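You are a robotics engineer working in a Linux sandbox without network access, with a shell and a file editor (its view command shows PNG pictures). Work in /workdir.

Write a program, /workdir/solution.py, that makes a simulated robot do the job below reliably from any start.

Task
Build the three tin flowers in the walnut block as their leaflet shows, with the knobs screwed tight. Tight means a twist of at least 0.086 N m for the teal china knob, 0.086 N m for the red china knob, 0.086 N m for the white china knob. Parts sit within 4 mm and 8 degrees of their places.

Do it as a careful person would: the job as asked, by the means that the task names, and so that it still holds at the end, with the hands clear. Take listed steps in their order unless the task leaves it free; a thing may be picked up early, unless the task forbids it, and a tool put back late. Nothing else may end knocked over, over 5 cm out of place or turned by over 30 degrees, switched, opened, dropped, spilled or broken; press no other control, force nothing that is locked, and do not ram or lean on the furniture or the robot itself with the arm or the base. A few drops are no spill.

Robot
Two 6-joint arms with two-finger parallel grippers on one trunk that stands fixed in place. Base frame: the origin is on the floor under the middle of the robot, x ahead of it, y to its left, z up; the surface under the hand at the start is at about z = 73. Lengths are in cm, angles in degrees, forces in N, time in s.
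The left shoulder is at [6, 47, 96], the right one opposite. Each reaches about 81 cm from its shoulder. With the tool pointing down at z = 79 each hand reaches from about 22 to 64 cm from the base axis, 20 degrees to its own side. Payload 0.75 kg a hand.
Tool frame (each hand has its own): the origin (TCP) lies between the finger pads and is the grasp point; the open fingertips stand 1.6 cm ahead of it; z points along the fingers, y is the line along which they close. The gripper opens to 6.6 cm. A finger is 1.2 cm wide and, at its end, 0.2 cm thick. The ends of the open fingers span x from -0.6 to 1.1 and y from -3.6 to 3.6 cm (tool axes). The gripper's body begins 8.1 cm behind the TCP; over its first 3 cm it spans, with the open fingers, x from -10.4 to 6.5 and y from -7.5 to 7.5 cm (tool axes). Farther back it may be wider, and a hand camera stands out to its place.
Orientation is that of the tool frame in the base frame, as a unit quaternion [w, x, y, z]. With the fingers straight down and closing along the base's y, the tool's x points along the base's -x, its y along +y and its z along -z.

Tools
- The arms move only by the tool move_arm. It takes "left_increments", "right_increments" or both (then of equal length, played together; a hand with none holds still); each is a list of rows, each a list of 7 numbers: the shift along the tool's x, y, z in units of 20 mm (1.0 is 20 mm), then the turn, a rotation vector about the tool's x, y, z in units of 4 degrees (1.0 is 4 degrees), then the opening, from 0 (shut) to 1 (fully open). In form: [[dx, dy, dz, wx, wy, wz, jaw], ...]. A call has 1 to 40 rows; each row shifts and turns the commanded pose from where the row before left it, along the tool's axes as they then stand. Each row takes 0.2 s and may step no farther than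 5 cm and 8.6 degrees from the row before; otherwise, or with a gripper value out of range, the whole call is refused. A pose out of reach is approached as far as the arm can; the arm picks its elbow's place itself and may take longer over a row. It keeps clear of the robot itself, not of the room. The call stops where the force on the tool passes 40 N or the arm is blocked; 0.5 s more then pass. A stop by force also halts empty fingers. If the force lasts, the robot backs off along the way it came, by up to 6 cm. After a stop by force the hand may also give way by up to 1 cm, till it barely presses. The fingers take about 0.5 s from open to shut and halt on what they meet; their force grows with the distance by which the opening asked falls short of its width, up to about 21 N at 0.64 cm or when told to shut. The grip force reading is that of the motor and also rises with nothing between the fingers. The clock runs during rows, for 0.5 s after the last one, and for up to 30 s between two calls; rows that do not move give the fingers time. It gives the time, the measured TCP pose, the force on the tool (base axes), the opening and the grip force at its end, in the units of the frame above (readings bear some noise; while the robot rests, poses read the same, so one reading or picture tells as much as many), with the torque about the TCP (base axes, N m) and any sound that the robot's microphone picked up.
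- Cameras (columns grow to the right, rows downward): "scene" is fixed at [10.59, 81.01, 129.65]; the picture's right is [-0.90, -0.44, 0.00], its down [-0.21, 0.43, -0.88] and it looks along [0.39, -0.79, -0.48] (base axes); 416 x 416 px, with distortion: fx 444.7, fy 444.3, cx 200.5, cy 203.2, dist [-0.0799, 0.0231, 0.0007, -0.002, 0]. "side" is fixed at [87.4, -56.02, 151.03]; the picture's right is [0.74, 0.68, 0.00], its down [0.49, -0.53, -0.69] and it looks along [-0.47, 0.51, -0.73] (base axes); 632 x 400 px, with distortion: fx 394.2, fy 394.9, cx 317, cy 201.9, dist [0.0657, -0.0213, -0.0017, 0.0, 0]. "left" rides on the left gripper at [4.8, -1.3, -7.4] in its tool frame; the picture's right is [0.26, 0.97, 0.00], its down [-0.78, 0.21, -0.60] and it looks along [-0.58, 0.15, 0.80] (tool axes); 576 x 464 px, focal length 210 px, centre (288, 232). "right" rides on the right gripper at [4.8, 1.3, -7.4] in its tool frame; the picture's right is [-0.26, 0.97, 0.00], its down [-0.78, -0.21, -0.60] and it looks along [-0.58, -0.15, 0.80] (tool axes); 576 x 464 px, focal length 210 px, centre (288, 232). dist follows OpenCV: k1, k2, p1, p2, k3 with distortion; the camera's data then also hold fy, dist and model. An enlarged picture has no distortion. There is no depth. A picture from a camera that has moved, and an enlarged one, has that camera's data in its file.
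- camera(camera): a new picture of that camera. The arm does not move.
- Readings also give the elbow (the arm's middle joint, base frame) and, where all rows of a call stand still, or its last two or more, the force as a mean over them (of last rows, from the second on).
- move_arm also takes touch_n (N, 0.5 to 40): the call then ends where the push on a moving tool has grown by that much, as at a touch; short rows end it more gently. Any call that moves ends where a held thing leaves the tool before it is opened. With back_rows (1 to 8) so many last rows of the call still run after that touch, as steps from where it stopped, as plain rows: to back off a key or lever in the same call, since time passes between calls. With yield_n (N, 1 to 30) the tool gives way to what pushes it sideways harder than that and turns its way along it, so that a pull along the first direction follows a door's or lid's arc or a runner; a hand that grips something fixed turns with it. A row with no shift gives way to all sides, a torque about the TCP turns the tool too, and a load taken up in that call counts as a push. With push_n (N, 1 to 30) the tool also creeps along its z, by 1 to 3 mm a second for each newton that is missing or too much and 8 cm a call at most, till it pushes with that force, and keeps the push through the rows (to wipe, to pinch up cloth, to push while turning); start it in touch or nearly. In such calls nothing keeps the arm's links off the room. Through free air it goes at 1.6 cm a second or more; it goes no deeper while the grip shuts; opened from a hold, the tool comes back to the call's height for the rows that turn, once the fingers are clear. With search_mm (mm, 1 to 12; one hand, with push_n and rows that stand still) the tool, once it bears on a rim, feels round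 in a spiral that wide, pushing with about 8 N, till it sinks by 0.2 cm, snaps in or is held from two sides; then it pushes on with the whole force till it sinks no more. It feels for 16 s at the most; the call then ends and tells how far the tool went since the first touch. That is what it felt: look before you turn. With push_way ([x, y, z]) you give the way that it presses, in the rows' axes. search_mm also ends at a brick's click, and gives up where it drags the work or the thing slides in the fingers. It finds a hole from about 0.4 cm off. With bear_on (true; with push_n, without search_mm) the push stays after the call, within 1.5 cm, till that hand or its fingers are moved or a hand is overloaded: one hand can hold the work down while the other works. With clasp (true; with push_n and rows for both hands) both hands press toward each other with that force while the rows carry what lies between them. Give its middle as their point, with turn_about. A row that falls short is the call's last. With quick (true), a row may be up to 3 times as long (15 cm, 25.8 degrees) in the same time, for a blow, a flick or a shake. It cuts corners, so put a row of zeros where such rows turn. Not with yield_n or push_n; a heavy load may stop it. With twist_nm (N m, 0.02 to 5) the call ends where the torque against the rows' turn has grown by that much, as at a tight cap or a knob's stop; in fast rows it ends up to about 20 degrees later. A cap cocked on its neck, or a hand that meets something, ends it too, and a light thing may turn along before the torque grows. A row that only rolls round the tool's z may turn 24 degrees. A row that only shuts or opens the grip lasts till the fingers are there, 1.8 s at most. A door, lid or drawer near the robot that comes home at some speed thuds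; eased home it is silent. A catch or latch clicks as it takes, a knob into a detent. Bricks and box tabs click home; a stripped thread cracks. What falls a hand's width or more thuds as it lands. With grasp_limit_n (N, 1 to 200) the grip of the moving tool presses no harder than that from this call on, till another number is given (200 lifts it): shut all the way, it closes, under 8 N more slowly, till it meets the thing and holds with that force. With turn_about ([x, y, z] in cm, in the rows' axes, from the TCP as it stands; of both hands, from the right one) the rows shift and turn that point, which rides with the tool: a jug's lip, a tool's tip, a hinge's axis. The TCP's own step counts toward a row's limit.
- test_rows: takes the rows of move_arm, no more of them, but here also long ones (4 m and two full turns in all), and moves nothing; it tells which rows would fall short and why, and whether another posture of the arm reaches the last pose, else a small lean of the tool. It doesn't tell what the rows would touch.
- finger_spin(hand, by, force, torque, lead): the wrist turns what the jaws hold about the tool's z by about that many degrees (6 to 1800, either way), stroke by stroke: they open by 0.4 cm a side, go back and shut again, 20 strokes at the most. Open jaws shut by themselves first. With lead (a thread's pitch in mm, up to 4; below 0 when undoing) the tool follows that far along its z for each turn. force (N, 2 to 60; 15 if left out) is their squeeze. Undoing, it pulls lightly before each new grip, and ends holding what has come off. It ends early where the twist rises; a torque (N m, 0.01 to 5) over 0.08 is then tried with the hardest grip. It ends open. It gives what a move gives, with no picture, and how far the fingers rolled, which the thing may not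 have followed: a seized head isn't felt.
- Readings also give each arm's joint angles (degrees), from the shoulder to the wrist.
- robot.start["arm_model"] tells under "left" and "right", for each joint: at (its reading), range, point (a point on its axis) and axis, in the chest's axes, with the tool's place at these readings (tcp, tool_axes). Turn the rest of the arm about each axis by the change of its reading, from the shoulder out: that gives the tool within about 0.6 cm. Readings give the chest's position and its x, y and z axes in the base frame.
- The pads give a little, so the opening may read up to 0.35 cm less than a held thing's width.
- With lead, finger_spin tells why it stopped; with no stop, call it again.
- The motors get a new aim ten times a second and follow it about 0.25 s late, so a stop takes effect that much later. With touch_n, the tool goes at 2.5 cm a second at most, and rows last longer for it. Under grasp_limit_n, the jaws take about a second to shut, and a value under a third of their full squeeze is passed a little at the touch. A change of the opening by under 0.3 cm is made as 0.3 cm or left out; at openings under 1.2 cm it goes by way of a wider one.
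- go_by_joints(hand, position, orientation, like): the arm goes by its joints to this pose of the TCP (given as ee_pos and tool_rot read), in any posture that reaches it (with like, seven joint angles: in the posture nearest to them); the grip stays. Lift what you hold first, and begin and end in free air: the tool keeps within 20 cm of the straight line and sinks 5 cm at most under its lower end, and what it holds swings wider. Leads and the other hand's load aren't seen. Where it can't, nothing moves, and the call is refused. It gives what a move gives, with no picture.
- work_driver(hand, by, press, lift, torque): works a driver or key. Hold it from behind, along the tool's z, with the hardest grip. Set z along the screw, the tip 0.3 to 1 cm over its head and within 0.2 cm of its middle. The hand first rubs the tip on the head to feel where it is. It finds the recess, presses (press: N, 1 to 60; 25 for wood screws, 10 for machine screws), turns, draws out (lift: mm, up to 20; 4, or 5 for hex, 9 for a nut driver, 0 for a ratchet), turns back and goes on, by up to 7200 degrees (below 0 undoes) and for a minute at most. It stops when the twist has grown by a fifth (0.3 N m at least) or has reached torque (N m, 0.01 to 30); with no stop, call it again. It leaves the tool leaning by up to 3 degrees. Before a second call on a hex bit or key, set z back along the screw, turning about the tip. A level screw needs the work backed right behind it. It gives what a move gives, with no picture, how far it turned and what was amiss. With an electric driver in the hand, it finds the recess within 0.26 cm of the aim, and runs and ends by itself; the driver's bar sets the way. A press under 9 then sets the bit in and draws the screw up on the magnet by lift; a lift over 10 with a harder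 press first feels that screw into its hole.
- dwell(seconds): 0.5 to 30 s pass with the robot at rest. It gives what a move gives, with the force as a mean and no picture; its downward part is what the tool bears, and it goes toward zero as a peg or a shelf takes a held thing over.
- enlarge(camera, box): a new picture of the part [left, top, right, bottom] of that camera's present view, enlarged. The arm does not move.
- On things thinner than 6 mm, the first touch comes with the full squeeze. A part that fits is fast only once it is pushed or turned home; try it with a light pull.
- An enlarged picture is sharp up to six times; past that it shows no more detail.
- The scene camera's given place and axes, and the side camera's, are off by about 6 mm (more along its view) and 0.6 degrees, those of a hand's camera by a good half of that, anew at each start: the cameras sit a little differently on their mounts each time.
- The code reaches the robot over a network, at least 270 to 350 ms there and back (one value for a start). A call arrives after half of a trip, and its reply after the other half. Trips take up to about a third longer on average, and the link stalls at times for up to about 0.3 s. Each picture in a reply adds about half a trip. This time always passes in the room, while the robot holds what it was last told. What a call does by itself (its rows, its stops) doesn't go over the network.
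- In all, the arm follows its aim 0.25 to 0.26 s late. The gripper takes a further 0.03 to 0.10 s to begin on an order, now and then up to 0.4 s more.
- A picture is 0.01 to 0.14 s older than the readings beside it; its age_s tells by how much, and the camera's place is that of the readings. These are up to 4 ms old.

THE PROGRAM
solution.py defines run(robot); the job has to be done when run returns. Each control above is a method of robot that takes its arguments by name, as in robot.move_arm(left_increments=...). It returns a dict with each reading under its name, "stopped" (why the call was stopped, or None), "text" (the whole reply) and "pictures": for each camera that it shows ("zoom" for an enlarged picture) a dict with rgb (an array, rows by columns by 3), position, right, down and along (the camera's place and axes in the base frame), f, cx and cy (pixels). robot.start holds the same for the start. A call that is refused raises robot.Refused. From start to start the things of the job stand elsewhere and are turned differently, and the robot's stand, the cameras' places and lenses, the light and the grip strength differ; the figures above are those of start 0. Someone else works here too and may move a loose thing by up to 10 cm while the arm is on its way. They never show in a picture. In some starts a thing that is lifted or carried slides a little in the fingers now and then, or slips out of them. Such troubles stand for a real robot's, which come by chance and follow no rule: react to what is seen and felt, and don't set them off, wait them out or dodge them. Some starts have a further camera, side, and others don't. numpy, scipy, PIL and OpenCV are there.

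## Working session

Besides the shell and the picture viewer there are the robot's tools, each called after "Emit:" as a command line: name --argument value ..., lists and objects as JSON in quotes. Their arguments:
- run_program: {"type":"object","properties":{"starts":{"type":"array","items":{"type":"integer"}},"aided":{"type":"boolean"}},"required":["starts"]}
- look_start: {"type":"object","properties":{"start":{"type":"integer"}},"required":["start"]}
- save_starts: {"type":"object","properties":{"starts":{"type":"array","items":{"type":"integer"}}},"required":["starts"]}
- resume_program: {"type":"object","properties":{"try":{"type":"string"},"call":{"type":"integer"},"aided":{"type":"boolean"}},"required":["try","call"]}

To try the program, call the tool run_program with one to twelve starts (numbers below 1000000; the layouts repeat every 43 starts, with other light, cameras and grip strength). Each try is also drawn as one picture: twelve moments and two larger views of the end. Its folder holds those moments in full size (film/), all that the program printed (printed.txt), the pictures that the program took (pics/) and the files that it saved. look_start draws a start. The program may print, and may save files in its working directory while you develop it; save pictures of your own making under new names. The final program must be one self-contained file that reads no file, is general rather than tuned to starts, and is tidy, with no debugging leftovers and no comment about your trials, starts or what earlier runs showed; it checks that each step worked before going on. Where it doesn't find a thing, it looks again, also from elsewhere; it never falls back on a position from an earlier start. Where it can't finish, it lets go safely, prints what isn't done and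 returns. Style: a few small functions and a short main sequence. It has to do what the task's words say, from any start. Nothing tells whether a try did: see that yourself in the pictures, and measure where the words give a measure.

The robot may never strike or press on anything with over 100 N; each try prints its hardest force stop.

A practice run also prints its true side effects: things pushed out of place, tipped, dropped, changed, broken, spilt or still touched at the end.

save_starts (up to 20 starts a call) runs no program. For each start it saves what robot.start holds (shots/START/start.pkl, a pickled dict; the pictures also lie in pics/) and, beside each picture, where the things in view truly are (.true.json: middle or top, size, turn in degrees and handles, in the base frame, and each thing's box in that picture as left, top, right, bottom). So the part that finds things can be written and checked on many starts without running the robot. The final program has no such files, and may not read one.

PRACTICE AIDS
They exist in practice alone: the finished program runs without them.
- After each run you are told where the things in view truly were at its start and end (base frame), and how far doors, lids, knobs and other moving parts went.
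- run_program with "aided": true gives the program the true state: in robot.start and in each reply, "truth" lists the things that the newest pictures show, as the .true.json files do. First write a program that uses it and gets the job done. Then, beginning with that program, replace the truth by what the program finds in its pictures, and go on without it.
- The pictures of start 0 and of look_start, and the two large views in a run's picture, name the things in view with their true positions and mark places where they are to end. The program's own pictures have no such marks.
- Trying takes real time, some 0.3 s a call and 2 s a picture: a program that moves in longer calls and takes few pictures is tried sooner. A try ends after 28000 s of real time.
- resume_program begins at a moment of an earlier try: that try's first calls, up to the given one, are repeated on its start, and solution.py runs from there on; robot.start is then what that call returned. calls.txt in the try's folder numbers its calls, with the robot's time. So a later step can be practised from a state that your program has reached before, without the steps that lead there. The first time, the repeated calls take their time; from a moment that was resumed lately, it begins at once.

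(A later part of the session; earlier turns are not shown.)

```bash
cd /workdir && cat src/c_shapes.py src/d_view.py
```

```text
# ---------------------------------------------------------------- what the things look like

MAT_LEVEL = 74.2  # over the floor; once the arms are calibrated, all places count from the middle of the mat's top
TABLE_Z = -1.2
MAT_SIDES = np.array([16.45, 37.0, 16.45, 37.0])  # from the mat's middle: ahead, left, back, right
TABLE_SIDES = np.array([60.6, 49.4, 21.4, 69.5])
TABLE_HUE = np.array([-0.205, -0.04])  # hues are counted from the mat's

# Paints: the direction (degrees) and distance of their hue from the mat's, and their log brightness against it.
PAINTS = dict(green=((188, 225), (0.31, 9), (-9, 9)), brass=((145, 172), (0.48, 9), (-9, 9)),
              copper=((112, 143), (0.58, 9), (-9, 9)), walnut=((108, 143), (0.25, 0.75), (-9, -0.3)),
              dark=((90, 178), (0.05, 0.35), (-9, -0.5)), silver=((112, 152), (0.1, 0.2), (-1, 9)),
              white=((112, 155), (0.1, 0.28), (-0.35, 9)), teal=((235, 275), (0.22, 9), (-9, 9)),
              red=((75, 112), (0.5, 9), (-9, 9)), any=((-1, 361), (-1, 9), (-9, 9)))
GLARE = -0.11, 0.11, 0.4

UPRIGHT, TIPPED, LYING, UPTURNED = (0, 0), (8, 55), (65, 115), (180, 180)  # ranges of tilt

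# Sections of the gripper in the tool frame: z, then from and to in x and in y (a finger's from its opening).
FINGER = np.array([(-8.5, -2.1, 2.1, 0.9, 2.5), (-6.2, -2.7, 2.6, 0.9, 2.5), (-5.3, -2.95, 2.9, 0.85, 2.55),
                   (-3.7, -2.35, 1.85, 0.62, 2.4), (1.67, -0.27, 0.8, -0.03, 0.13)])


def lathe(profile, angles=np.arange(0, 360, 15), waves=0.0):
    """Rings of a turned piece. A profile row holds radius, height and how deep the waves cut in."""
    radius, height, depth = np.array([(*row, 0)[:3] for row in profile], float).T[:, :, None]
    radius, angles = np.maximum(radius - depth * waves, 1e-3), np.radians(angles)
    return np.stack(np.broadcast_arrays(radius * np.cos(angles), radius * np.sin(angles), height), -1)


def slab(profile, middle=(0, 0, 0)):
    """Rings of a piece with square corners. A profile row holds half length, half width and height."""
    return np.array([[(x, y, z), (-x, y, z), (-x, -y, z), (x, -y, z)] for x, y, z in profile]) + middle


def box(x, y, bottom, top, middle=(0, 0, 0)):
    return slab([(1e-3, 1e-3, bottom), (x, y, bottom), (x, y, top), (1e-3, 1e-3, top)], middle)


def share_out(sizes, each):
    """One sample for so much of the summed sizes: the item that it falls in, and how far along that."""
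    ends = np.cumsum(sizes)
    marks = np.arange(each / 2, sizes.sum(), each)
    items = np.searchsorted(ends, marks)
    return items, ((ends[items] - marks) / sizes[items])[:, None]


def spread_out(points, count, spacing=1.0):
    """So many of these points, each as far as can be from those before."""
    chosen, distances = [], np.full(len(points), np.inf)
    for _ in range(count):
        chosen.append(points[distances.argmax()])
        distances = np.minimum(distances, length(points - chosen[-1]) / spacing)
    return np.array(chosen)


class Shape:
    """A solid made of stacks of rings, with points along its edges and over its skin."""

    def __init__(self, *pieces, spacing=0.07, grain=0.3, crease=0.85, rests=(UPRIGHT,), fold=12):
        self.rests, self.fold = rests, fold  # the tilts at which it lies still; its symmetry about z
        faces, normals, edges = [], [], []
        for rings in pieces:
            ahead = np.roll(rings, -1, 1)
            normal = unit(np.cross(ahead[1:] - rings[:-1], rings[1:] - ahead[:-1]))
            faces.append(np.stack([rings[:-1], ahead[:-1], ahead[1:], rings[1:]], 2).reshape(-1, 4, 3))
            normals.append(normal.reshape(-1, 3))
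            edges += [np.stack(group, 2).reshape(-1, 4, 3) for group in (
                (rings[1:-1], ahead[1:-1], normal[:-1], normal[1:]),
                (rings[:-1], rings[1:], normal, np.roll(normal, 1, 1)))]
        self.faces, self.normals, edges = (np.concatenate(group) for group in (faces, normals, edges))
        items, shares = share_out(length(edges[:, 1] - edges[:, 0]), spacing)
        start, end, self.sides = edges[items, 0], edges[items, 1], edges[items, 2:]
        self.points, self.tangents = start + shares * (end - start), unit(end - start)
        self.sharp = np.sum(self.sides[:, 0] * self.sides[:, 1], 1) < crease
        a, b, c, d = np.swapaxes(self.faces, 0, 1)
        items, u = share_out(length(np.cross(c - a, d - b)) / 2, grain ** 2)
        v = np.arange(len(u))[:, None] * 0.618 % 1
        self.skin = (a[items] * u + b[items] * (1 - u)) * v + (d[items] * u + c[items] * (1 - u)) * (1 - v)
        self.corners = spread_out(np.r_[self.faces[:, 0], self.skin], 130)
        self.height = self.faces[..., 2].max()
        self.middle = UP * self.height / 2
        self.radius = length(self.skin - self.middle).max()

    def hides(self, eye, points):
        """Which of these points the solid hides from an eye."""
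        depths = np.sum((self.faces[:, 0] - eye) * self.normals, 1)
        corners, normals, rays = self.faces[depths < 0] - eye, self.normals[depths < 0], points - eye
        walls = np.cross(corners, np.roll(corners, -1, 1))
        hidden = (rays - 0.12 * unit(rays)) @ normals.T < depths[depths < 0]
        for wall in np.swapaxes(walls, 0, 1):
            hidden &= rays @ wall.T <= 0
        return hidden.any(1)

    def edges(self, eye):
        """Points on the outline and on the creases that an eye sees, and the directions of these lines."""
        facing = np.sum(self.sides * (eye - self.points)[:, None], 2) > 0
        seen = np.flatnonzero((facing[:, 0] != facing[:, 1]) | (facing[:, 0] & self.sharp))
        seen = seen[~self.hides(eye, self.points[seen])]
        return self.points[seen], self.tangents[seen]


def make_finger(side):
    rings = np.array([[(x1, y1, z), (x0, y1, z), (x0, y0, z), (x1, y0, z)] for z, x0, x1, y0, y1 in FINGER])
    return Shape((rings * [1, side, 1])[:, ::side], grain=0.12)


def fingers_at(tool, width):
    return [(finger, tool @ frame([0, side * width / 2, 0])) for finger, side in zip(FINGERS, (1, -1))]


def tube(profile, **waves):
    """A turned piece with a bore for the stem."""
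    top = profile[-1][1]
    return lathe([(0.335, 0.1), (0.45, 0), *profile, (0.335, top), (0.335, 0.1)], **waves)


def make_sleeve():
    outline = np.array([(0.72, -0.2), (1.5, -0.75), (2.28, -0.68), (3.13, 0), (2.28, 0.68), (1.5, 0.75), (0.72, 0.2)])
    rings = [np.c_[(outline - [2, 0]) * size + [2, 0], np.full(7, side)]
             for size, side in ((1e-3, -1), (1, -1), (1, 1), (1e-3, 1))]
    leaf = np.array(rings) @ [[1, 0, 0.52], [0, 1, 0], [-0.04, 0, 0.075]] + [0, 0, 0.06]
    return Shape(tube([(0.8, 0), (0.8, 2.13), (0.72, 2.2)]), leaf, leaf * [-1, -1, 1], rests=(UPRIGHT, TIPPED, LYING, UPTURNED), fold=2)


def make_spindle(height):
    beads = [(0.895 - 0.055 * np.cos(z * 2 * np.pi / 1.6), z) for z in np.linspace(0.4, height - 0.4, round(height / 0.4) - 1)]
    return Shape(tube([(0.7, 0), (0.82, 0.14), *beads, (0.82, height - 0.14), (0.7, height)]), rests=(UPRIGHT, LYING))


def make_tin():
    angles = np.arange(0, 360, 5)
    profile = [(1.65, 0), (2.88, 1.3, 0.29), (2.78, 1.33, 0.29), (1.6, 0.2)]
    return Shape(tube(profile, angles=angles, waves=1 - np.abs(np.cos(np.radians(angles * 6)))), rests=(UPRIGHT, TIPPED, UPTURNED))


def make_pinion():
    angles = np.add.outer(np.arange(0, 360, 30), [-9.6, -4, 4, 9.6]).ravel()
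    profile = [(1.39, 0, 0.28), (1.39, 0.3, 0.28), (0.8, 0.3), (0.8, 1.12), (0.72, 1.2)]
    return Shape(tube(profile, angles=angles, waves=np.tile([1, 0, 0, 1], 12)), rests=(UPRIGHT, TIPPED, (115, 150), UPTURNED))


def make_knob():
    angles = np.arange(0, 360, 9)
    profile = [(0, 1.2), (0.335, 1.2), (0.335, 0), (0.7, 0), (0.7, 0.38), (1.22, 0.72, 0.08), (1.31, 1.0, 0.09),
               (1.31, 1.68, 0.09), (1.05, 2.0, 0.05), (0.4, 2.18), (0, 2.2)]
    return Shape(lathe(profile, angles, np.sin(np.radians(angles * 5)) ** 2), crease=0.55, rests=(UPRIGHT, TIPPED, LYING, UPTURNED), fold=10)


def make_stem(height):
    return Shape(box(0.59, 0.59, 0, 3.2), lathe([(0.295, 3.2), (0.295, height - 0.1), (0.2, height), (0, height)]),
                 rests=(UPRIGHT, LYING), fold=4)


def make_block():
    body = slab([(1e-3, 1e-3, 0), (11.2, 4.2, 0), (11.2, 4.2, 1.47), (10.8, 3.8, 1.58), (10.8, 3.8, 3.78),
                 (1e-3, 1e-3, 3.8)])
    holes = [slab([(0.72, 0.72, 3.8), (0.67, 0.67, 3.8), (0.63, 0.63, 3.6)], (x, 0, 0)) for x in (-7.2, 0, 7.2)]
    return Shape(body, *holes, grain=0.6, fold=2)


BLOCK = make_block()
FINGERS = make_finger(1), make_finger(-1)
SLEEVE, TIN, PINION, KNOB = make_sleeve(), make_tin(), make_pinion(), make_knob()
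SHORT_SPINDLE, LONG_SPINDLE = make_spindle(3.2), make_spindle(6.4)
SHORT_STEM, MIDDLE_STEM, TALL_STEM = make_stem(7.8), make_stem(11.05), make_stem(14.3)
FIXTURES = Shape(box(1.4, 8.5, 0, 1.6, (12, 24.5, 0)), *(box(1.6, 1.6, 0, 0.8, (3, y, 0)) for y in (20, 29)), grain=0.4)
LEAFLET = Shape(np.concatenate([slab([(1e-3, 1e-3, 0), (11, 21, 0)], (11, 0, 0)), slab([(0.2, 21, 26.5)], (15, 0, 0))]),
                grain=0.8)
MAT_RIM = Shape(slab([(*MAT_SIDES[:2], -0.6), (*MAT_SIDES[:2], 0)]))
GRIPPER = Shape(box(3.35, 7.6, -11, -8.1, (0.15, 0, 0)), box(3.75, 2.2, -14, -9.2, (-6.95, 0, 0)),
                box(1.5, 2.7, -9.5, -6.4, (5, 0, 0)), box(4, 4, -23, -11), grain=0.5)


# ---------------------------------------------------------------- pictures

def colour_of(rgb):
    """The hue, as log ratios of blue and of red to green (alike in light and shade), and the log brightness."""
    return np.log(np.maximum(rgb, 0) + 4) @ np.float32([[0, 1, 0], [-1, -1, 1], [1, 0, 0]])


def is_mat(colour):
    return (length(colour[..., :2]) < 0.07) & (colour[..., 2] > -1.1)


def is_table(colour):
    return (length(colour[..., :2] - TABLE_HUE) < 0.09) & (colour[..., 2] > -1.2)


@lru_cache(8)
def tones_of(view):
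    return cv2.GaussianBlur(np.log(view.rgb.astype(np.float32) + 25), (0, 0), 0.9)


def mat_colour(pictures):
    """The mat is the bluest large thing in sight; its colour gives a camera's cast and brightness."""
    rgb = np.concatenate([cv2.resize(picture, None, fx=0.25, fy=0.25, interpolation=cv2.INTER_AREA).reshape(-1, 3)
                          for picture in pictures]).astype(float)
    colours = colour_of(rgb[rgb.min(1) > 80])
    blueness = colours[:, 0] - colours[:, 1]
    centre = np.median(colours[blueness > np.percentile(blueness, 92)], 0)
    for _ in range(5):
        centre = np.median(colours[length((colours - centre)[:, :2]) < 0.04], 0)
    return centre.astype(np.float32)


class View:
    """A picture from a hand camera, with the state of the arm when it was taken."""

    def __init__(self, arm, picture):
        self.arm, self.joints, self.width, self.rgb = arm, arm.joints, arm.width, picture["rgb"]
        self.focal, self.centre = picture["f"], np.array([picture["cx"], picture["cy"]]) - 0.5
        self.size = np.array(self.rgb.shape[1::-1])
        axes = Rotation.from_matrix(np.transpose([picture[name] for name in ("right", "down", "along")])).as_matrix()
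        self.in_tool = inverse(arm.forward(arm.joints)) @ frame(picture["position"], axes)
        self.place()

    def place(self):
        """Work out the true poses with the arm's present calibration, and mask the fingers."""
        self.tool = self.arm.tool(self.joints)
        self.pose = self.tool @ self.in_tool @ self.arm.mount
        self.fingers = cv2.dilate(self.cover(fingers_at(self.tool, self.width)), np.ones((9, 9)))

    def project(self, points):
        local = (points - self.pose[:3, 3]) @ self.pose[:3, :3]
        return local[..., :2] / np.maximum(local[..., 2:], 0.5) * self.focal + self.centre

    def cover(self, solids):
        """Mask of the pixels that these solids cover."""
        mask = np.zeros(self.rgb.shape[:2], np.uint8)
        for shape, pose in solids:
            for corners in np.clip(self.project(apply(pose, shape.faces)), -3e4, 3e4):
                cv2.fillConvexPoly(mask, (corners * 16).astype(np.int32), 1, shift=4)
        return mask

    def takes_in(self, pixels):
        return np.all((pixels > 1) & (pixels < self.size - 2), -1)

    def shows(self, pixels):
        return self.takes_in(pixels) & (sample(self.fingers, pixels, cv2.INTER_NEAREST) == 0)

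    @cached_property
    def paints(self):
        """For each pixel one bit a paint that it may show, and a last bit for the bare mat or table."""
        colour = colour_of(cv2.GaussianBlur(self.rgb.astype(np.float32), (0, 0), 0.7)) - self.arm.cast
        colour[self.rgb.min(2) > 232] = GLARE
        polar = heading_of(colour) % 360, length(colour[..., :2]), colour[..., 2]
        masks = [np.all([(low < value) & (value < high) for value, (low, high) in zip(polar, ranges)], 0)
                 for ranges in PAINTS.values()]
        bare = [length(colour[..., :2] - TABLE_HUE * share) < 0.06 for share in (0, 0.35, 0.7, 1.05)]
        masks.append(np.any(bare, 0) & (colour[..., 2] > -0.9))
        return sum(mask.astype(np.uint16) << bit for bit, mask in enumerate(masks))

    def votes(self, paint):
        """A picture that is 1 for this paint, -1 for bare ground, a little under 0 for other things."""
        mine, bare = (self.paints >> bit & 1 > 0 for bit in (list(PAINTS).index(paint), len(PAINTS)))
        return np.where(bare, -1, np.where(mine, 1, -0.3)).astype(np.float32) * (self.fingers == 0)


def snap(arm):
    arm.full = View(arm, arm.robot.camera(camera=arm.side)["pictures"][arm.side])
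    return arm.full


def zoom(arm, points, margin=1.0):
    """An enlarged picture that takes in these points and so many cm around them."""
    whole = arm.full
    local = apply(inverse(arm.pose @ whole.in_tool @ arm.mount), points)
    depths = np.maximum(local[:, 2:], 2)
    low, high = (pick((local[:, :2] + shift) / depths, 0) * whole.focal + whole.centre
                 for pick, shift in ((np.min, -margin), (np.max, margin)))
    half = whole.size / 2 * np.clip(np.max((high - low) / whole.size), 1 / 6, 0.9)
    middle = np.clip((low + high) / 2, half, whole.size - half)
    box = [int(edge) for edge in np.r_[middle - half, middle + half].round()]
    return View(arm, arm.robot.enlarge(camera=arm.side, box=box)["pictures"]["zoom"])


def sample(image, pixels, how=cv2.INTER_LINEAR):
    if not pixels.size:
        return np.zeros(pixels.shape[:-1] + image.shape[2:], image.dtype)
    grid = np.clip(pixels, -9, 3e4).astype(np.float32).reshape(len(pixels), -1, 2)
    values = cv2.remap(image, grid, None, how, borderMode=cv2.BORDER_REPLICATE)
    return values.reshape(pixels.shape[:-1] + image.shape[2:])


def refine(residuals, values, prior, spread, noise, rounds=3):
    """Robust least squares, with each value held near its prior by its spread."""
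    values = np.array(values, float)
    for _ in range(rounds):
        errors = residuals(values) / noise
        slopes = np.array([(residuals(values + step) / noise - errors) * 1e3 for step in np.diag(spread) * 1e-3])
        start, change = (values - prior) / spread, np.zeros(len(values))
        for _ in range(4):
            weighted = slopes / (1 + (errors + change @ slopes) ** 2 / 4)
            change = -np.linalg.solve(weighted @ slopes.T + np.eye(len(values)), weighted @ errors + start)
        values += change * spread
    return values
```

```bash
cd /workdir && cat src/e_calib.py src/f_fit.py src/g_find.py
```

```text
# ---------------------------------------------------------------- calibration on the edges of mat and table

def borders(layout):
    """Points along the edges of the mat (first half) and of the table, and their outward directions."""
    ways = np.repeat([[1, 0, 0], [0, 1, 0], [-1, 0, 0], [0, -1, 0]], 50, axis=0)
    share = np.tile(np.linspace(0.01, 0.99, 50), 4)
    points, outward = [], []
    for sides, height, yaw in ((MAT_SIDES, MAT_LEVEL, layout[2]), (layout[4:], MAT_LEVEL + TABLE_Z, layout[2] + layout[3])):
        out, before, after = (np.repeat(np.roll(sides, shift), 50) for shift in (0, 1, -1))
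        along = share * (before + after) - before
        pose = frame([*layout[:2], height], yawed(yaw))
        points.append(apply(pose, ways * out[:, None] + np.cross(UP, ways) * along[:, None]))
        outward.append(ways @ pose[:3, :3].T)
    return np.concatenate(points), np.concatenate(outward)


def match_borders(view, layout, reach):
    """Search across the expected edges; gives the matched points' numbers, and the lines they are seen on."""
    points, ways = borders(layout)
    pixels = view.project(points)
    numbers = np.flatnonzero(view.shows(pixels) & ((points - view.pose[:3, 3]) @ view.pose[:3, 2] > 5)
                             & ((np.arange(len(points)) < len(points) / 2) | (reach < 12)))
    points, ways, pixels = points[numbers], ways[numbers], pixels[numbers]
    normals = unit(view.project(points + np.cross(UP, ways) * 0.01) - pixels)[:, ::-1] * [1, -1]
    normals *= np.sign(np.sum(normals * (view.project(points + ways * 0.01) - pixels), 1))[:, None]
    steps = np.arange(-reach - 8, reach + 8.1, 0.5)
    lines = pixels[:, None] + normals[:, None] * steps[:, None]
    rgb = ndimage.gaussian_filter1d(sample(view.rgb.astype(np.float32), lines), 1.5, axis=1)
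    colour, seen = colour_of(rgb) - view.arm.cast, view.shows(lines)
    mat, table = is_mat(colour) & seen, is_table(colour) & seen
    on_mat = (numbers < 200)[:, None]
    inner, outer = np.where(on_mat, mat, table), np.where(on_mat, table, seen & ~table & ~mat)
    fits = np.roll(inner, 5, 1) & np.roll(inner, 12, 1) & np.roll(outer, -15, 1) & (np.abs(steps) <= reach)
    change = np.gradient(rgb, axis=1)
    strength = np.where(on_mat, -change[..., 2], length(change))
    best, rows = (strength * fits).argmax(1).clip(1, len(steps) - 2), np.arange(len(numbers))
    before, peak, after = (strength[rows, best + shift] for shift in (-1, 0, 1))
    found = fits[rows, best] & (peak > 1.5) & (peak >= np.maximum(before, after))
    offsets = steps[best] + 0.25 * (before - after) / (before - 2 * peak + after - 1e-9)
    return numbers[found], normals[found], (np.sum(pixels * normals, 1) + offsets)[found]


def calibrate(arms, views):
    """Fit each arm's joint offsets, base and camera mount, and the mat's place, to the pictures; gives the mat's pose."""
    per_arm = [1, 0.4, 0.5, 3, 3, 3] + [0.2] * 3 + [0.4] * 2 + [0.35] * 3 + [0.25] * 3
    prior = np.r_[np.zeros(34), 44, -2, 0, 0, TABLE_SIDES]
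    spread = np.r_[per_arm, per_arm, 6, 8, 1.5, 1, 0.7, 0.7, 0.7, 0.7]

    def adopt(values):
        for arm, own in zip(arms, values[:34].reshape(2, 17)):
            arm.offsets, arm.mount = own[:6], frame(own[11:14], turn(own[14:]))
            arm.base = frame(arm.shoulder + own[6:9], turn([*own[9:11], 0])) @ frame(-arm.shoulder)
            mine = [view for view in views if view.arm is arm]
            for view, tool in zip(mine, arm.tool(np.array([view.joints for view in mine]))):
                view.pose = tool @ view.in_tool @ arm.mount

    def residuals(values):
        adopt(values)
        points = borders(values[34:])[0]
        return np.concatenate([np.sum(view.project(points[numbers]) * normals, 1) - places
                               for view, (numbers, normals, places) in zip(views, matches)])

    values = prior
    for reach in (70, 50, 30, 16, 10, 5, 3):
        matches = [match_borders(view, values[34:], reach) for view in views]
        values = refine(residuals, values, prior, spread, reach / 6, rounds=2)
        errors = residuals(values)
        for view in views:
            view.place()
    if len(errors) < 300 or np.median(np.abs(errors)) > 0.6:
        raise Trouble("the hand cameras could not be calibrated on the mat")
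    mat = frame([*values[34:36], MAT_LEVEL], yawed(values[36]))
    for arm in arms:
        arm.base = inverse(mat) @ arm.base
    for view in views:
        view.place()
    return mat


# ---------------------------------------------------------------- fitting a shape to the edges in pictures

CHANCE = np.random.default_rng(0).standard_normal((500, 6)) * np.linspace(0, 1.6, 500)[:, None]


def edges_near(view, shape, pose, reach, others):
    """A shape's edge points, their cross directions, and how far along these, and how clearly, the picture has edges."""
    eye = view.pose[:3, 3]
    points, tangents = shape.edges(apply(inverse(pose), eye))
    points, tangents = apply(pose, points), tangents @ pose[:3, :3].T
    pixel = max((apply(pose, shape.middle) - eye) @ view.pose[:3, 2], 3) / view.focal
    across = np.cross(tangents, unit(points - eye))
    sizes = length(across) * view.takes_in(view.project(points))
    keep = share_out(sizes, max(sizes.sum() / 250, pixel * 30, 1))[0]
    for other, place in fingers_at(view.tool, view.width - 0.1) + list(others):
        keep = keep[~other.hides(apply(inverse(place), eye), apply(inverse(place), points[keep]))]
    points, across = points[keep], unit(across[keep])
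    steps = np.arange(-int(reach / pixel) - 6, int(reach / pixel) + 7)
    pixels = view.project(points)
    way = (view.project(points + across * pixel) - pixels)[:, None]
    lines, aside = pixels[:, None] + way * steps[:, None], way[..., ::-1] * [1, -1]
    left, middle, right = (sample(tones_of(view), lines + aside * side) for side in (-1.5, 0, 1.5))
    slope = length(np.gradient(left + middle + right, axis=1)) / 3
    before, after = np.roll(slope, 1, 1), np.roll(slope, -1, 1)
    clear = slope ** 2 / (slope ** 2 + length(right - left) ** 2 / 4 + 0.015 ** 2)
    clear *= (slope > before) & (slope >= after) & view.takes_in(lines) & (np.abs(steps) < steps[-1] - 1)
    places = (steps + 0.5 * (before - after) / np.minimum(before - 2 * slope + after, -1e-6)) * pixel
    best = np.argsort(np.abs(steps) * 0.3 / steps[-1] - clear, 1)[:, :6]
    return (points, across, np.take_along_axis(places, best, 1), np.take_along_axis(clear, best, 1),
            np.full(len(points), 0.02 + 0.7 * pixel))


def fit(shape, pose, views, spread, axes=None, others=()):
    """Move a pose till the shape's edges lie on those in the views; gives it, and the share of edges that were found.

    Spread is how far off it may be: along, then about, the given axes (else those of the base, at its middle)."""
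    axes, spread = frame(apply(pose, shape.middle)) if axes is None else axes, np.array(spread, float)
    total, fitted = np.zeros(6), pose
    reach = 2.5 * (spread[:3].max() + np.radians(spread[3:].max()) * shape.height / 2) + 0.1
    for scale in (1, 0.5, 0.2, 0, 0):
        points, across, places, clear, noise = (np.concatenate(group) for group in zip(
            *(edges_near(view, shape, fitted, max(reach * scale, 0.15), others) for view in views)))
        if len(points) < 12:
            return pose, 0.0
        turning = np.radians(np.cross(points - axes[:3, 3], across))
        slopes = np.hstack([across @ axes[:3, :3], turning @ axes[:3, :3]]) * spread
        blur = noise + 0.25 * scale * length(slopes)

        def agreement(changes, width):
            misses = (places - (changes @ slopes.T)[..., None]).astype(np.float32)
            return clear / (1 + (misses / width[:, None]) ** 2) ** 2

        trials = CHANCE * scale if scale else CHANCE[:1]
        scores = agreement(trials, blur * 1.5).max(2).mean(1) - 0.002 * np.sum((trials + total) ** 2, 1)
        change = trials[scores.argmax()]
        for width in np.linspace(blur * 1.5, (blur + noise) * 0.75, 8):
            shares = agreement(change, width) ** 2
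            weighted = slopes.T * shares.max(1) ** 0.5 / (2 * width) ** 2
            aims = np.sum(shares * places, 1) / (shares.sum(1) + 1e-9)
            change = np.linalg.solve(weighted @ slopes + np.eye(6), weighted @ aims - total)
        total += change
        fitted = axes @ frame(total[:3] * spread[:3], turn(total[3:] * spread[3:])) @ inverse(axes) @ pose
    return fitted, agreement(change, noise * 2).max(1).mean()


# ---------------------------------------------------------------- finding things

CELL = 0.4
GROUND = grid(np.arange(-19.8, 36, CELL), np.arange(-60, 48, CELL), [0])[:, :, 0]
AROUND = lathe([(3, -1), (1.5, 2)], np.arange(0, 360, 45)).reshape(-1, 3)


def floor(points):
    """The height of the mat or the table under these points."""
    return np.where((np.abs(points[..., 0]) < MAT_SIDES[0]) & (np.abs(points[..., 1]) < MAT_SIDES[1]), 0, TABLE_Z)


def skin_of(solids):
    return np.concatenate([apply(pose, shape.skin) for shape, pose in solids])


def room(spots, solids):
    """How far these spots are from the nearest of these solids, seen from above (10 at most)."""
    return np.minimum(cKDTree(skin_of(solids)[:, :2]).query(spots[..., :2], distance_upper_bound=10)[0], 10)


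def evidence(views, paint, points):
    """How far the views agree that these points are inside a thing of this paint (1) or in free air (-1)."""
    total, weight = np.zeros(points.shape[:-1]), np.full(points.shape[:-1], 2.0)
    outline = grid(*np.c_[points.reshape(-1, 3).min(0), points.reshape(-1, 3).max(0)]).reshape(-1, 3)
    for view in views:
        corners = view.project(outline)
        if np.all(corners.max(0) > 0) and np.all(corners.min(0) < view.size):
            column, row = np.moveaxis(np.clip(view.project(points) + 1.5, 0, view.size + 1).astype(int), -1, 0)
            votes = np.pad(view.votes(paint), 1)[row, column] * view.focal / length(points - view.pose[:3, 3])
            total, weight = total + votes, weight + np.abs(votes)
    return total / weight


def look_up(volume, corner, points):
    cells = np.clip(np.round((points - corner) / CELL).astype(int), 0, np.array(volume.shape) - 1)
    return volume[cells[..., 0], cells[..., 1], cells[..., 2]]


def find_leaflet(views):
    """The pose of the leaflet's stand, from the patch of table that it hides beyond the mat."""
    hidden = evidence(views, "any", GROUND[:, :, None] + UP * TABLE_Z)
    inside = np.array([(0.6, y, 0) for y in range(-20, 21)] + [(x, y, 0) for x in range(1, 6) for y in (-20.3, 20.3)])
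    outside = np.where(inside[:, :1] < 1, inside * [-1, 1, 1], inside * [1, 1.08, 1])
    spots, best = grid(np.arange(17, 33, CELL), np.arange(-15, 15, CELL), [TABLE_Z]).reshape(-1, 1, 3), []
    for rotation in map(yawed, range(-30, 31)):
        inner, outer = (look_up(hidden, GROUND[0, 0], spots + points @ rotation.T).mean(1) for points in (inside, outside))
        best.append((np.max(inner - outer), frame(spots[np.argmax(inner - outer), 0], rotation)))
    return max(best, key=lambda trial: trial[0])[1]


def painted(views, paint, spots):
    """The evidence of a paint just over these spots of the ground."""
    return np.max([evidence(views, paint, spots + UP * (floor(spots)[..., None] + z)) for z in (0.3, 0.9, 1.5)], 0)


def peak(strength):
    """The spot where a map of the ground is strongest; None if it is weak everywhere."""
    smooth = ndimage.gaussian_filter(strength, 0.7 / CELL) * (strength > 0.15)
    spot = GROUND.reshape(-1, 3)[smooth.argmax()]
    return spot + UP * (floor(spot) + 1) if smooth.max() > 0.15 else None


def peaks(strength):
    found = []
    while len(found) < 20 and (spot := peak(strength)) is not None:
        found.append(spot)
        strength = strength * (length(GROUND - spot) > 4)
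    return found


def best_views(views, points, count=3):
    """Views that show these points large, and from different sides."""
    rays = np.array([points.mean(0) - view.pose[:3, 3] for view in views])
    merits = np.array([view.shows(view.project(points)).mean() ** 3 * view.focal for view in views]) / length(rays)
    merits, chosen = merits * np.clip(-unit(rays)[:, 2] * 4 - 1.8, 0.1, 1), []
    while len(chosen) < count and merits.max() > 0.3:
        chosen.append(views[merits.argmax()])
        merits = merits * np.clip(length(unit(rays) - unit(rays[merits.argmax()])) / 0.7, 0, 1)
    return chosen


def misfit_map(view, paint, spot, others):
    """For each pixel, how badly a point of a thing of this paint near this spot would lie there."""
    votes, pixel = view.votes(paint), length(spot - view.pose[:3, 3]) / view.focal
    misfit = 0
    for weight, mask in ((0.4, (votes > 0) > view.cover(others)), (0.6, votes > -1)):
        mask = cv2.morphologyEx(mask.astype(np.uint8), cv2.MORPH_CLOSE, np.ones((int(0.2 / pixel) | 1,) * 2))
        distance = cv2.distanceTransform(1 - mask, cv2.DIST_L2, 3) - cv2.distanceTransform(mask, cv2.DIST_L2, 3)
        misfit = misfit + weight * np.sqrt(np.clip(distance * pixel + 0.1, 0.03, 2))
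    return misfit


def guess(shape, tilts, spots, views, maps):
    """The pose, on the ground near these spots and within these tilts, that keeps a shape inside its outlines best."""
    chance, count = np.random.default_rng(0), 1500
    trials = np.c_[chance.choice(spots[:, :2], count), chance.uniform([0, tilts[0], 0], [360, tilts[1], 360], (count, 3))]
    for size in np.geomspace(0.7, 0.04, 16):
        rotations = euler("ZYZ", *trials.T[2:])
        points = (shape.corners - shape.middle) @ np.swapaxes(rotations, 1, 2) + (trials[:, :3] * [1, 1, 0])[:, None]
        lifts = (floor(points) - points[..., 2]).max(1)
        points[..., 2] += lifts[:, None]
        best = np.argsort(sum(sample(misfit, view.project(points)).mean(1) for view, misfit in zip(views, maps)))[:20]
        pose = frame([*trials[best[0], :2], lifts[best[0]]], rotations[best[0]]) @ frame(-shape.middle)
        steps = size * np.r_[0.7, 0.7, np.full(3, 70 / shape.radius)]
        trials = np.r_[trials[best], np.repeat(trials[best], 10, 0) + steps * chance.standard_normal((200, 5))]
        trials[:, 3] = trials[:, 3].clip(*tilts)
    return pose


def explained(views, paint, shape, pose, others):
    """The area of its paint that a solid covers in the views, less that of the bare ground."""
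    areas = []
    for view in views:
        ray = apply(inverse(view.pose) @ pose, shape.middle)
        covered = view.cover([(shape, pose)]) > view.cover(others)
        areas.append(np.sum(view.votes(paint) * covered) * ray[2] ** 3 / length(ray) / view.focal ** 2)
    return np.mean(areas)


def fit_lying(shape, pose, views, others, slack=0.15):
    """Fit a thing that lies on the ground, from more than one turn about its own axis."""
    angle, flat = min(6, 20 / shape.radius), abs(pose[2, 2]) > 0.999
    spread = [slack, slack, *((0.02, 0.3, 0.3) if flat else (0.1, angle, angle)), angle]
    spins = (0, 180 / shape.fold) if shape.fold > 4 else (0,)
    fits = [fit(shape, pose @ frame(rotation=yawed(spin)), views, spread, others=others) for spin in spins]
    fits.append(fit(shape, max(fits, key=lambda result: result[1])[0], views, spread, others=others))
    return max(fits, key=lambda result: result[1])


def identify(views, paint, shapes, spots, spot, others):
    """Which of these shapes lies at a spot, and how; None if none does."""
    maps, trials = [misfit_map(view, paint, spot, others) for view in views], []
    for shape in dict.fromkeys(shapes):
        near = spots[length((spots - spot)[:, :2]) < shape.radius]
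        for tilts in shape.rests:
            pose = guess(shape, tilts, near, views, maps)
            trials.append((explained(views, paint, shape, pose, others) * (0.93 if np.ptp(tilts) else 1), shape, pose))
    best, merit = None, 0
    for area, shape, pose in sorted(trials, key=lambda trial: -trial[0]):
        if area > max(merit / 0.8, 0.7 * max(trial[0] for trial in trials)):
            pose, share = fit_lying(shape, pose, views, others)
            if area * share > merit and share > 0.3:
                best, merit = (shape, pose), area * share
    return best


def locate(views, paint, shapes, region, others):
    """Explain what the views show of a paint, in a region of the ground, by these shapes."""
    strength = painted(views, paint, GROUND).clip(0) * region
    spots, found, shapes = GROUND[strength > 0.15], [], list(shapes)
    for _ in range(len(shapes) + 3):
        spot = peak(strength)
        if spot is None or not shapes:
            break
        seen_in = best_views(views, spot + AROUND)
        solid = seen_in and identify(seen_in, paint, shapes, spots, spot, [
            other for other in others + found if room(spot, [other]) < 8])
        if solid:
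            found.append(solid)
            shapes.remove(solid[0])
        strength[room(GROUND, [solid]) < 0.7 if solid else length(GROUND - spot * [1, 1, 0]) < 2.5] = 0
    return found


def plate_in_front(views, block):
    """The block's pose, turned so that the brass plate is on its -y face."""
    def brass(pose):
        patch = apply(pose, grid(np.linspace(-3, 3, 13), [-3.8], [2.3, 2.65, 3.0]).reshape(-1, 3))
        facing = [view for view in views if unit(patch.mean(0) - view.pose[:3, 3]) @ pose[:3, 1] > 0.2]
        return evidence(facing, "brass", patch).mean()

    return max(block, block @ frame(rotation=yawed(180)), key=brass)
```

```bash
cd /workdir && cat src/h_plan.py src/i_survey.py
```

```text
# ---------------------------------------------------------------- keeping clear of things

def hand_points():
    """Points over the hand, denser toward the tips; the way that each goes as the jaws open, and its safety margin."""
    counts = 170, 170, 280
    points = np.concatenate([spread_out(shape.skin, count, 4.7 - shape.skin[:, 2])
                             for shape, count in zip((*FINGERS, GRIPPER), counts)])
    opens = np.repeat([[0, 0.5, 0], [0, -0.5, 0], [0, 0, 0]], counts, 0)
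    return points, opens, np.repeat([0.16, 0.16, 0.45], counts) - 0.07 * points[:, 2]


HAND, OPENS, MARGINS = hand_points()
DECK_EDGE = 18.5, 84  # x and z, in the robot's frame, of the top front edge of what the arms stand on


def hand_at(tools, opening):
    return apply(tools, HAND + np.multiply.outer(opening, OPENS))


def gaps(points, tree, most):
    """How far these points are from the obstacles and from the ground, which may be brushed."""
    return np.minimum(tree.query(points, distance_upper_bound=most)[0], points[..., 2] - floor(points) + 0.45)


def clearance(arm, joints, opening, tree, most=3):
    """The least gap that hand and forearm leave to the obstacles and to the robot's deck, at each of these joint readings."""
    tools, elbows = arm.tool(joints), apply(arm.base, arm.elbow(joints + arm.offsets))
    forearm = np.linspace(apply(tools, [0, 0, -arm.hand]), elbows, 9)[1:6]
    deck = length((hand_at(arm.forward(joints), opening)[..., ::2] - DECK_EDGE).clip(0)).min(-1) - 0.5
    return np.min([(gaps(hand_at(tools, opening), tree, most) - MARGINS).min(-1), gaps(forearm, tree, 8).min(0) - 4.5, deck], 0)


def squeeze(gap, ample):
    """A cost that grows from 0 to 1 as a gap shrinks from ample to nothing, and is infinite beyond that."""
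    return np.where(gap > 0, (1 - np.minimum(gap / ample, 1)) ** 2, np.inf)


def effort(arm, way, opening, tree):
    """How awkward it is to take the tool up to each pose of a way, for many ways at once; infinite where it can't."""
    lean = 180 - tilt_of(way[0])
    worst, costs = np.where(lean < 55, 0.0, np.inf), []
    for tools in way:
        left = np.isfinite(worst)
        joints, openings = arm.solve(tools[left]), np.broadcast_to(opening, left.shape)[left]
        cost = 1.5 * squeeze(arm.slack(joints), 12)
        able = np.isfinite(cost)
        cost[able] += 4 * squeeze(clearance(arm, joints[able], openings[able], tree), 0.9)
        worst[left] = np.maximum(worst[left], cost)
        costs.append(worst + (lean / 35) ** 2)
    return np.array(costs)


def cheapest(options):
    """From pairs of a choice and an array of costs: the choice and the index of the least cost."""
    choice, costs = min(options, key=lambda option: option[1].min())
    if np.isinf(costs.min()):
        raise Trouble("no arm gets there without touching something")
    return choice, np.unravel_index(costs.argmin(), costs.shape)


def within_reach(arm, pose):
    """This pose, drawn toward the shoulder as far as it takes to reach it."""
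    inward = unit((apply(arm.base, arm.shoulder) - pose[:3, 3]) * [1, 1, 0])
    poses = shifted(pose, np.arange(0, 20, 0.25)[:, None] * inward)
    return poses[np.argmax(arm.solve(poses)[:, 2] > arm.LIMITS[0, 2] - 4)]


def route(arm, goal, opening, tree):
    """Joint readings that lead up, across and down to a goal, as low as the obstacles allow."""
    def gap(path):
        least = clearance(arm, path, opening, tree, 4)
        if arm.part:
            least = np.minimum(least, gaps(apply(arm.tool(path) @ arm.load, arm.part.shape.corners), tree, 4).min(-1))
        return least

    def stairs(pose, rise):
        path = arm.solve(np.r_[[pose], between(pose, within_reach(arm, shifted(pose, UP * rise)), 1.5)])
        spare = gap(path)
        return path, spare.min() - min(spare[0], 1) + 0.4

    rises, trials = (0, 3, 6, 10, 15, 21), []
    ups, downs = ({rise: stairs(pose, rise) for rise in rises} for pose in (arm.pose, goal))
    for first, last in sorted(((first, last) for first in rises for last in rises), key=sum):
        (up, spare_up), (down, spare_down) = ups[first], downs[last]
        across = arm.sweep(up[-1], down[-1])
        spare = min(spare_up, spare_down, gap(np.linspace(up[-1], down[-1], 3 * len(across))).min() - 1.5)
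        legs = [up[1::2], [up[-1]] * 2] * bool(first) + [across] + [[down[-1]] * 2, down[::2][::-1]] * bool(last)
        trials.append((spare, np.concatenate(legs)))
        if spare > 0:
            break
    return max(trials, key=lambda trial: trial[0])[1]


# ---------------------------------------------------------------- choosing a grasp

PAD = np.array([0.27, 0, 1.2])  # the point between the pads that is brought to a part's axis
LEANS, HEADINGS = np.arange(-180, 180, 7.5), np.arange(0, 360, 15)
SPINS = frame(rotation=yawed(HEADINGS))
# Where each part may be gripped: the height on its axis, its thickness there, and how unwillingly.
HOLDS = {SLEEVE: [(1.75, 1.6, 0)], TIN: [(1.0, 5.7, 0)], PINION: [(1.05, 1.6, 0), (0.3, 2.75, 8)], KNOB: [(1.35, 2.6, 0)],
         SHORT_SPINDLE: [(2.4, 1.85, 0)], LONG_SPINDLE: [(5.6, 1.85, 0), (4.0, 1.85, 0.3)],
         **{stem: [(stem.height - 2.5, 0.6, 0)] for stem in (SHORT_STEM, MIDDLE_STEM, TALL_STEM)}}
ROUND = KNOB, SHORT_SPINDLE, LONG_SPINDLE  # these sit right at any turn


def symmetry(shape):
    """From how many of the headings a part is gripped alike."""
    return 12 if shape in ROUND else shape.fold


@lru_cache(None)
def grasps_of(shape):
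    """Tool poses in a part's frame by hold, lean and heading; the openings for them, and how unwillingly each is used."""
    height, thickness, cost = np.array(HOLDS[shape]).T[..., None, None]
    grasps = frame(height[..., None] * UP, pointing(HEADINGS, LEANS[:, None])) @ frame(-PAD)
    sector, tree = grasps[:, :, :len(HEADINGS) // symmetry(shape)], cKDTree(shape.skin)
    gap = np.min([tree.query(hand_at(sector @ frame(-UP * back), thickness + 1), distance_upper_bound=0.6)[0].min(-1)
                  for back in (0, 1, 2, 3)], 0)
    return grasps, np.minimum(thickness + 1.2, 6.6), np.tile(cost + 4 * squeeze(gap - 0.2, 0.28), symmetry(shape))


def off_ground(tools, opening):
    """These tool poses, raised a little where the fingertips would touch the ground."""
    hand = hand_at(tools, opening)
    return shifted(tools, UP * np.clip(0.15 - (hand[..., 2] - floor(hand)).min(-1, keepdims=True), 0, 0.35))


def backed(tools, distance):
    return tools @ frame(-UP * distance)


def handling(arm, tools, opening, tree):
    """The effort of taking a part up, or of setting it down, with the tool at these poses."""
    return effort(arm, [tools, backed(tools, 1.5), backed(tools, 4), shifted(tools, UP * 3)], opening, tree)[-1]


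def stand_off(tools):
    """A pose over these from which the camera sees both the part in the hand and the place under it."""
    ahead = -unit(tools[..., :3, 0] * [1, 1, 0]) * (3.2 + 8 * tools[..., 2:3, 0])
    return shifted(tools, UP * 3.5 + ahead)


def release_heights(part):
    """Heights over its seat at which a part may be let go."""
    return np.linspace(max(part.entry - 1.2, 0), 0, int(part.entry / 1.5) + 1)


def mounting(arm, part, tools, opening, tree):
    """The effort of leading a part to its seat, where the tool has these poses, for each height of letting go."""
    heights = release_heights(part)
    way = [shifted(tools, UP * part.entry), stand_off(shifted(tools, UP * part.entry))]
    costs = effort(arm, way + [shifted(tools, UP * height) for height in heights], opening, tree)[2:]
    return (costs.T + heights * (0.6 if part.shape in ROUND else 2.5)).T


def untidiness(shape, tilts):
    """How unwillingly a part is set down at these tilts."""
    falls = (LYING in shape.rests) & (np.abs(tilts) != 90)
    return np.where(tilts == 0, 0, 6 + np.abs(tilts) / 15 + 6 * falls)


def resting(shape, load, spot):
    """Poses of a held part on the ground at a spot, by its tilt between the pads (LEANS) and its turn (HEADINGS)."""
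    axis = unit(load[1, :3] * [1, 1, 0])
    poses = SPINS @ frame(rotation=np.array([[turn(axis * tilt)] for tilt in LEANS])) @ frame(-shape.middle)
    return shifted(poses, spot + UP * (0.05 - apply(poses, shape.corners)[..., 2].min(-1, keepdims=True)))


# ---------------------------------------------------------------- the job

# From the leaflet: the hole along the block, the stem, the leaves' turn, the spindle, and the tin's and knob's paints.
FLOWERS = {"short": (7.2, SHORT_STEM, 30, None, "brass", "white"),
           "middle": (-7.2, MIDDLE_STEM, 25, SHORT_SPINDLE, "copper", "teal"),
           "tall": (0, TALL_STEM, -20, LONG_SPINDLE, "silver", "red")}
RACK_SLOTS = [frame([12, y, 0], yawed(-90)) for y in (18, 24.5, 31)]
THREAD = 0.6  # how far a knob goes down from where its thread catches


class Part:
    """A thing of the job: where it is, and its seat in the frame of its base, the block or a stem."""

    def __init__(self, name, shape, paint, base=None, place=(0, 0, 0), yaw=0):
        self.name, self.shape, self.paint, self.base, self.seat = name, shape, paint, base, frame(place, yawed(yaw))
        self.pose, self.mounted = None, False

    @property
    def goal(self):
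        return self.base.pose @ self.seat

    @property
    def entry(self):
        """How high over its seat it first meets its base."""
        return self.base.shape.height - self.seat[2, 3]

    @property
    def solid(self):
        return self.shape, self.pose


def list_parts(block):
    """The parts in the leaflet's order: stems, sleeves, spindles, tins, pinions, knobs."""
    flowers = []
    for name, (hole, stem_shape, leaves, spindle, tin, knob) in FLOWERS.items():
        stem, bloom = Part(f"{name} stem", stem_shape, "brass", block, (hole, 0, 1.6)), 5.4 + (spindle.height if spindle else 0)
        flowers.append([stem, Part(f"{name} flower's leaf sleeve", SLEEVE, "green", stem, UP * 3.2, leaves),
                        spindle and Part(f"{name} flower's spindle", spindle, "green", stem, UP * 5.4),
                        Part(f"{tin} tin", TIN, tin, stem, UP * bloom),
                        Part(f"{name} flower's pinion", PINION, "dark", stem, UP * (bloom + 0.2), 15),
                        Part(f"{knob} knob", KNOB, knob, stem, UP * (bloom + 1.4 + THREAD))])
    return [part for step in zip(*flowers) for part in step if part]


class Job:
    """The arms, and what is known of the things on the table."""

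    def __init__(self, robot):
        self.arms = [Arm(robot, "left"), Arm(robot, "right")]
        self.block = Part("block", BLOCK, "walnut")
        self.parts, self.fixtures, self.reserved, self.surveys = list_parts(self.block), [], [], 0

    def solids(self, *but):
        """All things whose place is known, but for these and for what the hands hold."""
        left_out = [*but, *(arm.part for arm in self.arms)]
        return [part.solid for part in (self.block, *self.parts) if part.pose is not None and part not in left_out]

    def obstacles(self, *but):
        return cKDTree(skin_of(self.solids(*but) + self.fixtures + [(MAT_RIM, frame())]))

    def near(self, point, *but):
        """The things that may hide something at this point."""
        return [solid for solid in self.solids(*but) if room(point, [solid]) < 8]

    def update(self, base, pose):
        """Take note of a new pose of the block or a stem, and of all that is mounted on it."""
        for part in self.parts:
            if part.base is base and part.mounted:
                self.update(part, pose @ inverse(base.pose) @ part.pose)
        base.pose = pose


# ---------------------------------------------------------------- moving about

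# For the left arm, in the robot's frame: x, y, z, heading and lean.
LOOKOUTS = [(30, 15, 104, 0, 0), (44, 8, 98, -10, 20), (34, 16, 98, -50, -15), (42, 14, 101, -45, 8),
            (38, 26, 98, -90, 12), (40, 32, 103, -150, -5), (55, 39, 99, -126, 23), (57, 45, 103, -110, -2),
            (36, 46, 99, -56, 23), (30, 36, 98, -20, -5), (46, 24, 99, 10, 12), (55, 27, 99, 67, 3),
            (44, 36, 103, 60, -5)]
PARKED = 26, 42, 104, 0, 0


def joints_at(arm, x, y, z, heading, lean):
    return arm.backward(frame([x, arm.sign * y, z], pointing(arm.sign * heading, lean)))


def visit(arm, joints):
    """Go straight by the joints, high over everything."""
    arm.follow(arm.sweep(arm.joints, joints))


def park(job, arms):
    for arm in arms:
        if not arm.parked:
            arm.follow(route(arm, arm.tool(joints_at(arm, *PARKED)), arm.width, job.obstacles()))
            arm.parked = True


def travel(job, arm, goal, opening=None):
    """Take a hand over everything to a pose, with the other arm out of the way."""
    park(job, [other for other in job.arms if other is not arm])
    arm.parked = False
    if opening:
        arm.jaw = min(opening / 6.6, 1)
    arm.follow(route(arm, goal, max(arm.width, arm.jaw * 6.6), job.obstacles()))


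# ---------------------------------------------------------------- looking over the table

def look_around(job):
    """Pictures from all lookouts, which lie a little differently each time."""
    views, shift = [], np.array([-1.5, 2, 0, 9, 0]) * (0, 1, -0.6)[job.surveys % 3]
    job.surveys += 1
    for arm in job.arms:
        for lookout in LOOKOUTS:
            visit(arm, joints_at(arm, *(lookout + shift)))
            views.append(snap(arm))
        visit(arm, joints_at(arm, *PARKED))
        arm.parked = True
    return views


def look_closer(job, views, spots):
    """Enlarged pictures of these spots, each from the lookouts that showed it best."""
    choices, closer = [best_views(views, spot + AROUND) for spot in spots], []
    for arm in job.arms:
        for view in views:
            mine = [spot for spot, chosen in zip(spots, choices) if view in chosen and view.arm is arm]
            if mine:
                visit(arm, view.joints)
                closer += [zoom(arm, spot + AROUND, 1.5) for spot in mine]
        visit(arm, joints_at(arm, *PARKED))
    return closer


def free_ground(job):
    """Mask of the ground that nothing known stands on."""
    return (room(GROUND, job.fixtures + job.solids()) > 0.7) & (GROUND[..., 0] < 30)


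def find_block(job, views):
    found = locate(views, "walnut", [BLOCK], room(GROUND, job.fixtures) > 0.7, [])
    if not found:
        raise Trouble("the block is not in sight")
    job.update(job.block, plate_in_front(views, found[0][1]))


def find_racked(job, views, stems):
    """Give each of these stems the pose in the rack, if any, at which the views show it."""
    heights = np.arange(3.5, 17, 0.25)
    for slot in RACK_SLOTS:
        rod = evidence(views, "brass", apply(slot, np.outer(heights, UP))) > 0
        for stem in stems:
            if np.mean(rod == (heights < stem.shape.height)) > 0.87:
                seen_in = best_views(views, apply(slot, stem.shape.corners))
                pose, share = fit(stem.shape, slot, seen_in, [0.1, 0.1, 0.02, 0.5, 0.5, 2], others=job.fixtures[:1])
                stem.pose = pose if share > 0.3 else stem.pose


def find_loose(job, views, parts, region):
    """Give each of these parts the pose, if any, at which the views show it lying in a region."""
    for paint in ("green", "copper", "brass", "silver", "red", "teal", "white", "dark"):
        wanted = [part for part in parts if part.paint == paint and part.pose is None]
        if wanted:
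            for shape, pose in locate(views, paint, [part.shape for part in wanted], region & free_ground(job), job.solids()):
                next(part for part in wanted if part.shape is shape and part.pose is None).pose = pose


def survey(job):
    """Look over the whole table, and find the block and all that is not mounted yet."""
    if job.fixtures:
        park(job, job.arms)
    views, loose = look_around(job), [part for part in job.parts if not part.mounted]
    if not job.fixtures:
        for arm in job.arms:
            arm.cast = mat_colour([view.rgb for view in views if view.arm is arm])
        calibrate(job.arms, views)
        job.fixtures = [(FIXTURES, frame()), (LEAFLET, find_leaflet(views))]
    for part in loose:
        part.pose = None
    find_block(job, views)
    find_racked(job, views, [part for part in loose if part.base is job.block])
    views += look_closer(job, views, peaks(painted(views, "any", GROUND).clip(0) * free_ground(job)))
    find_loose(job, views, loose, True)
```

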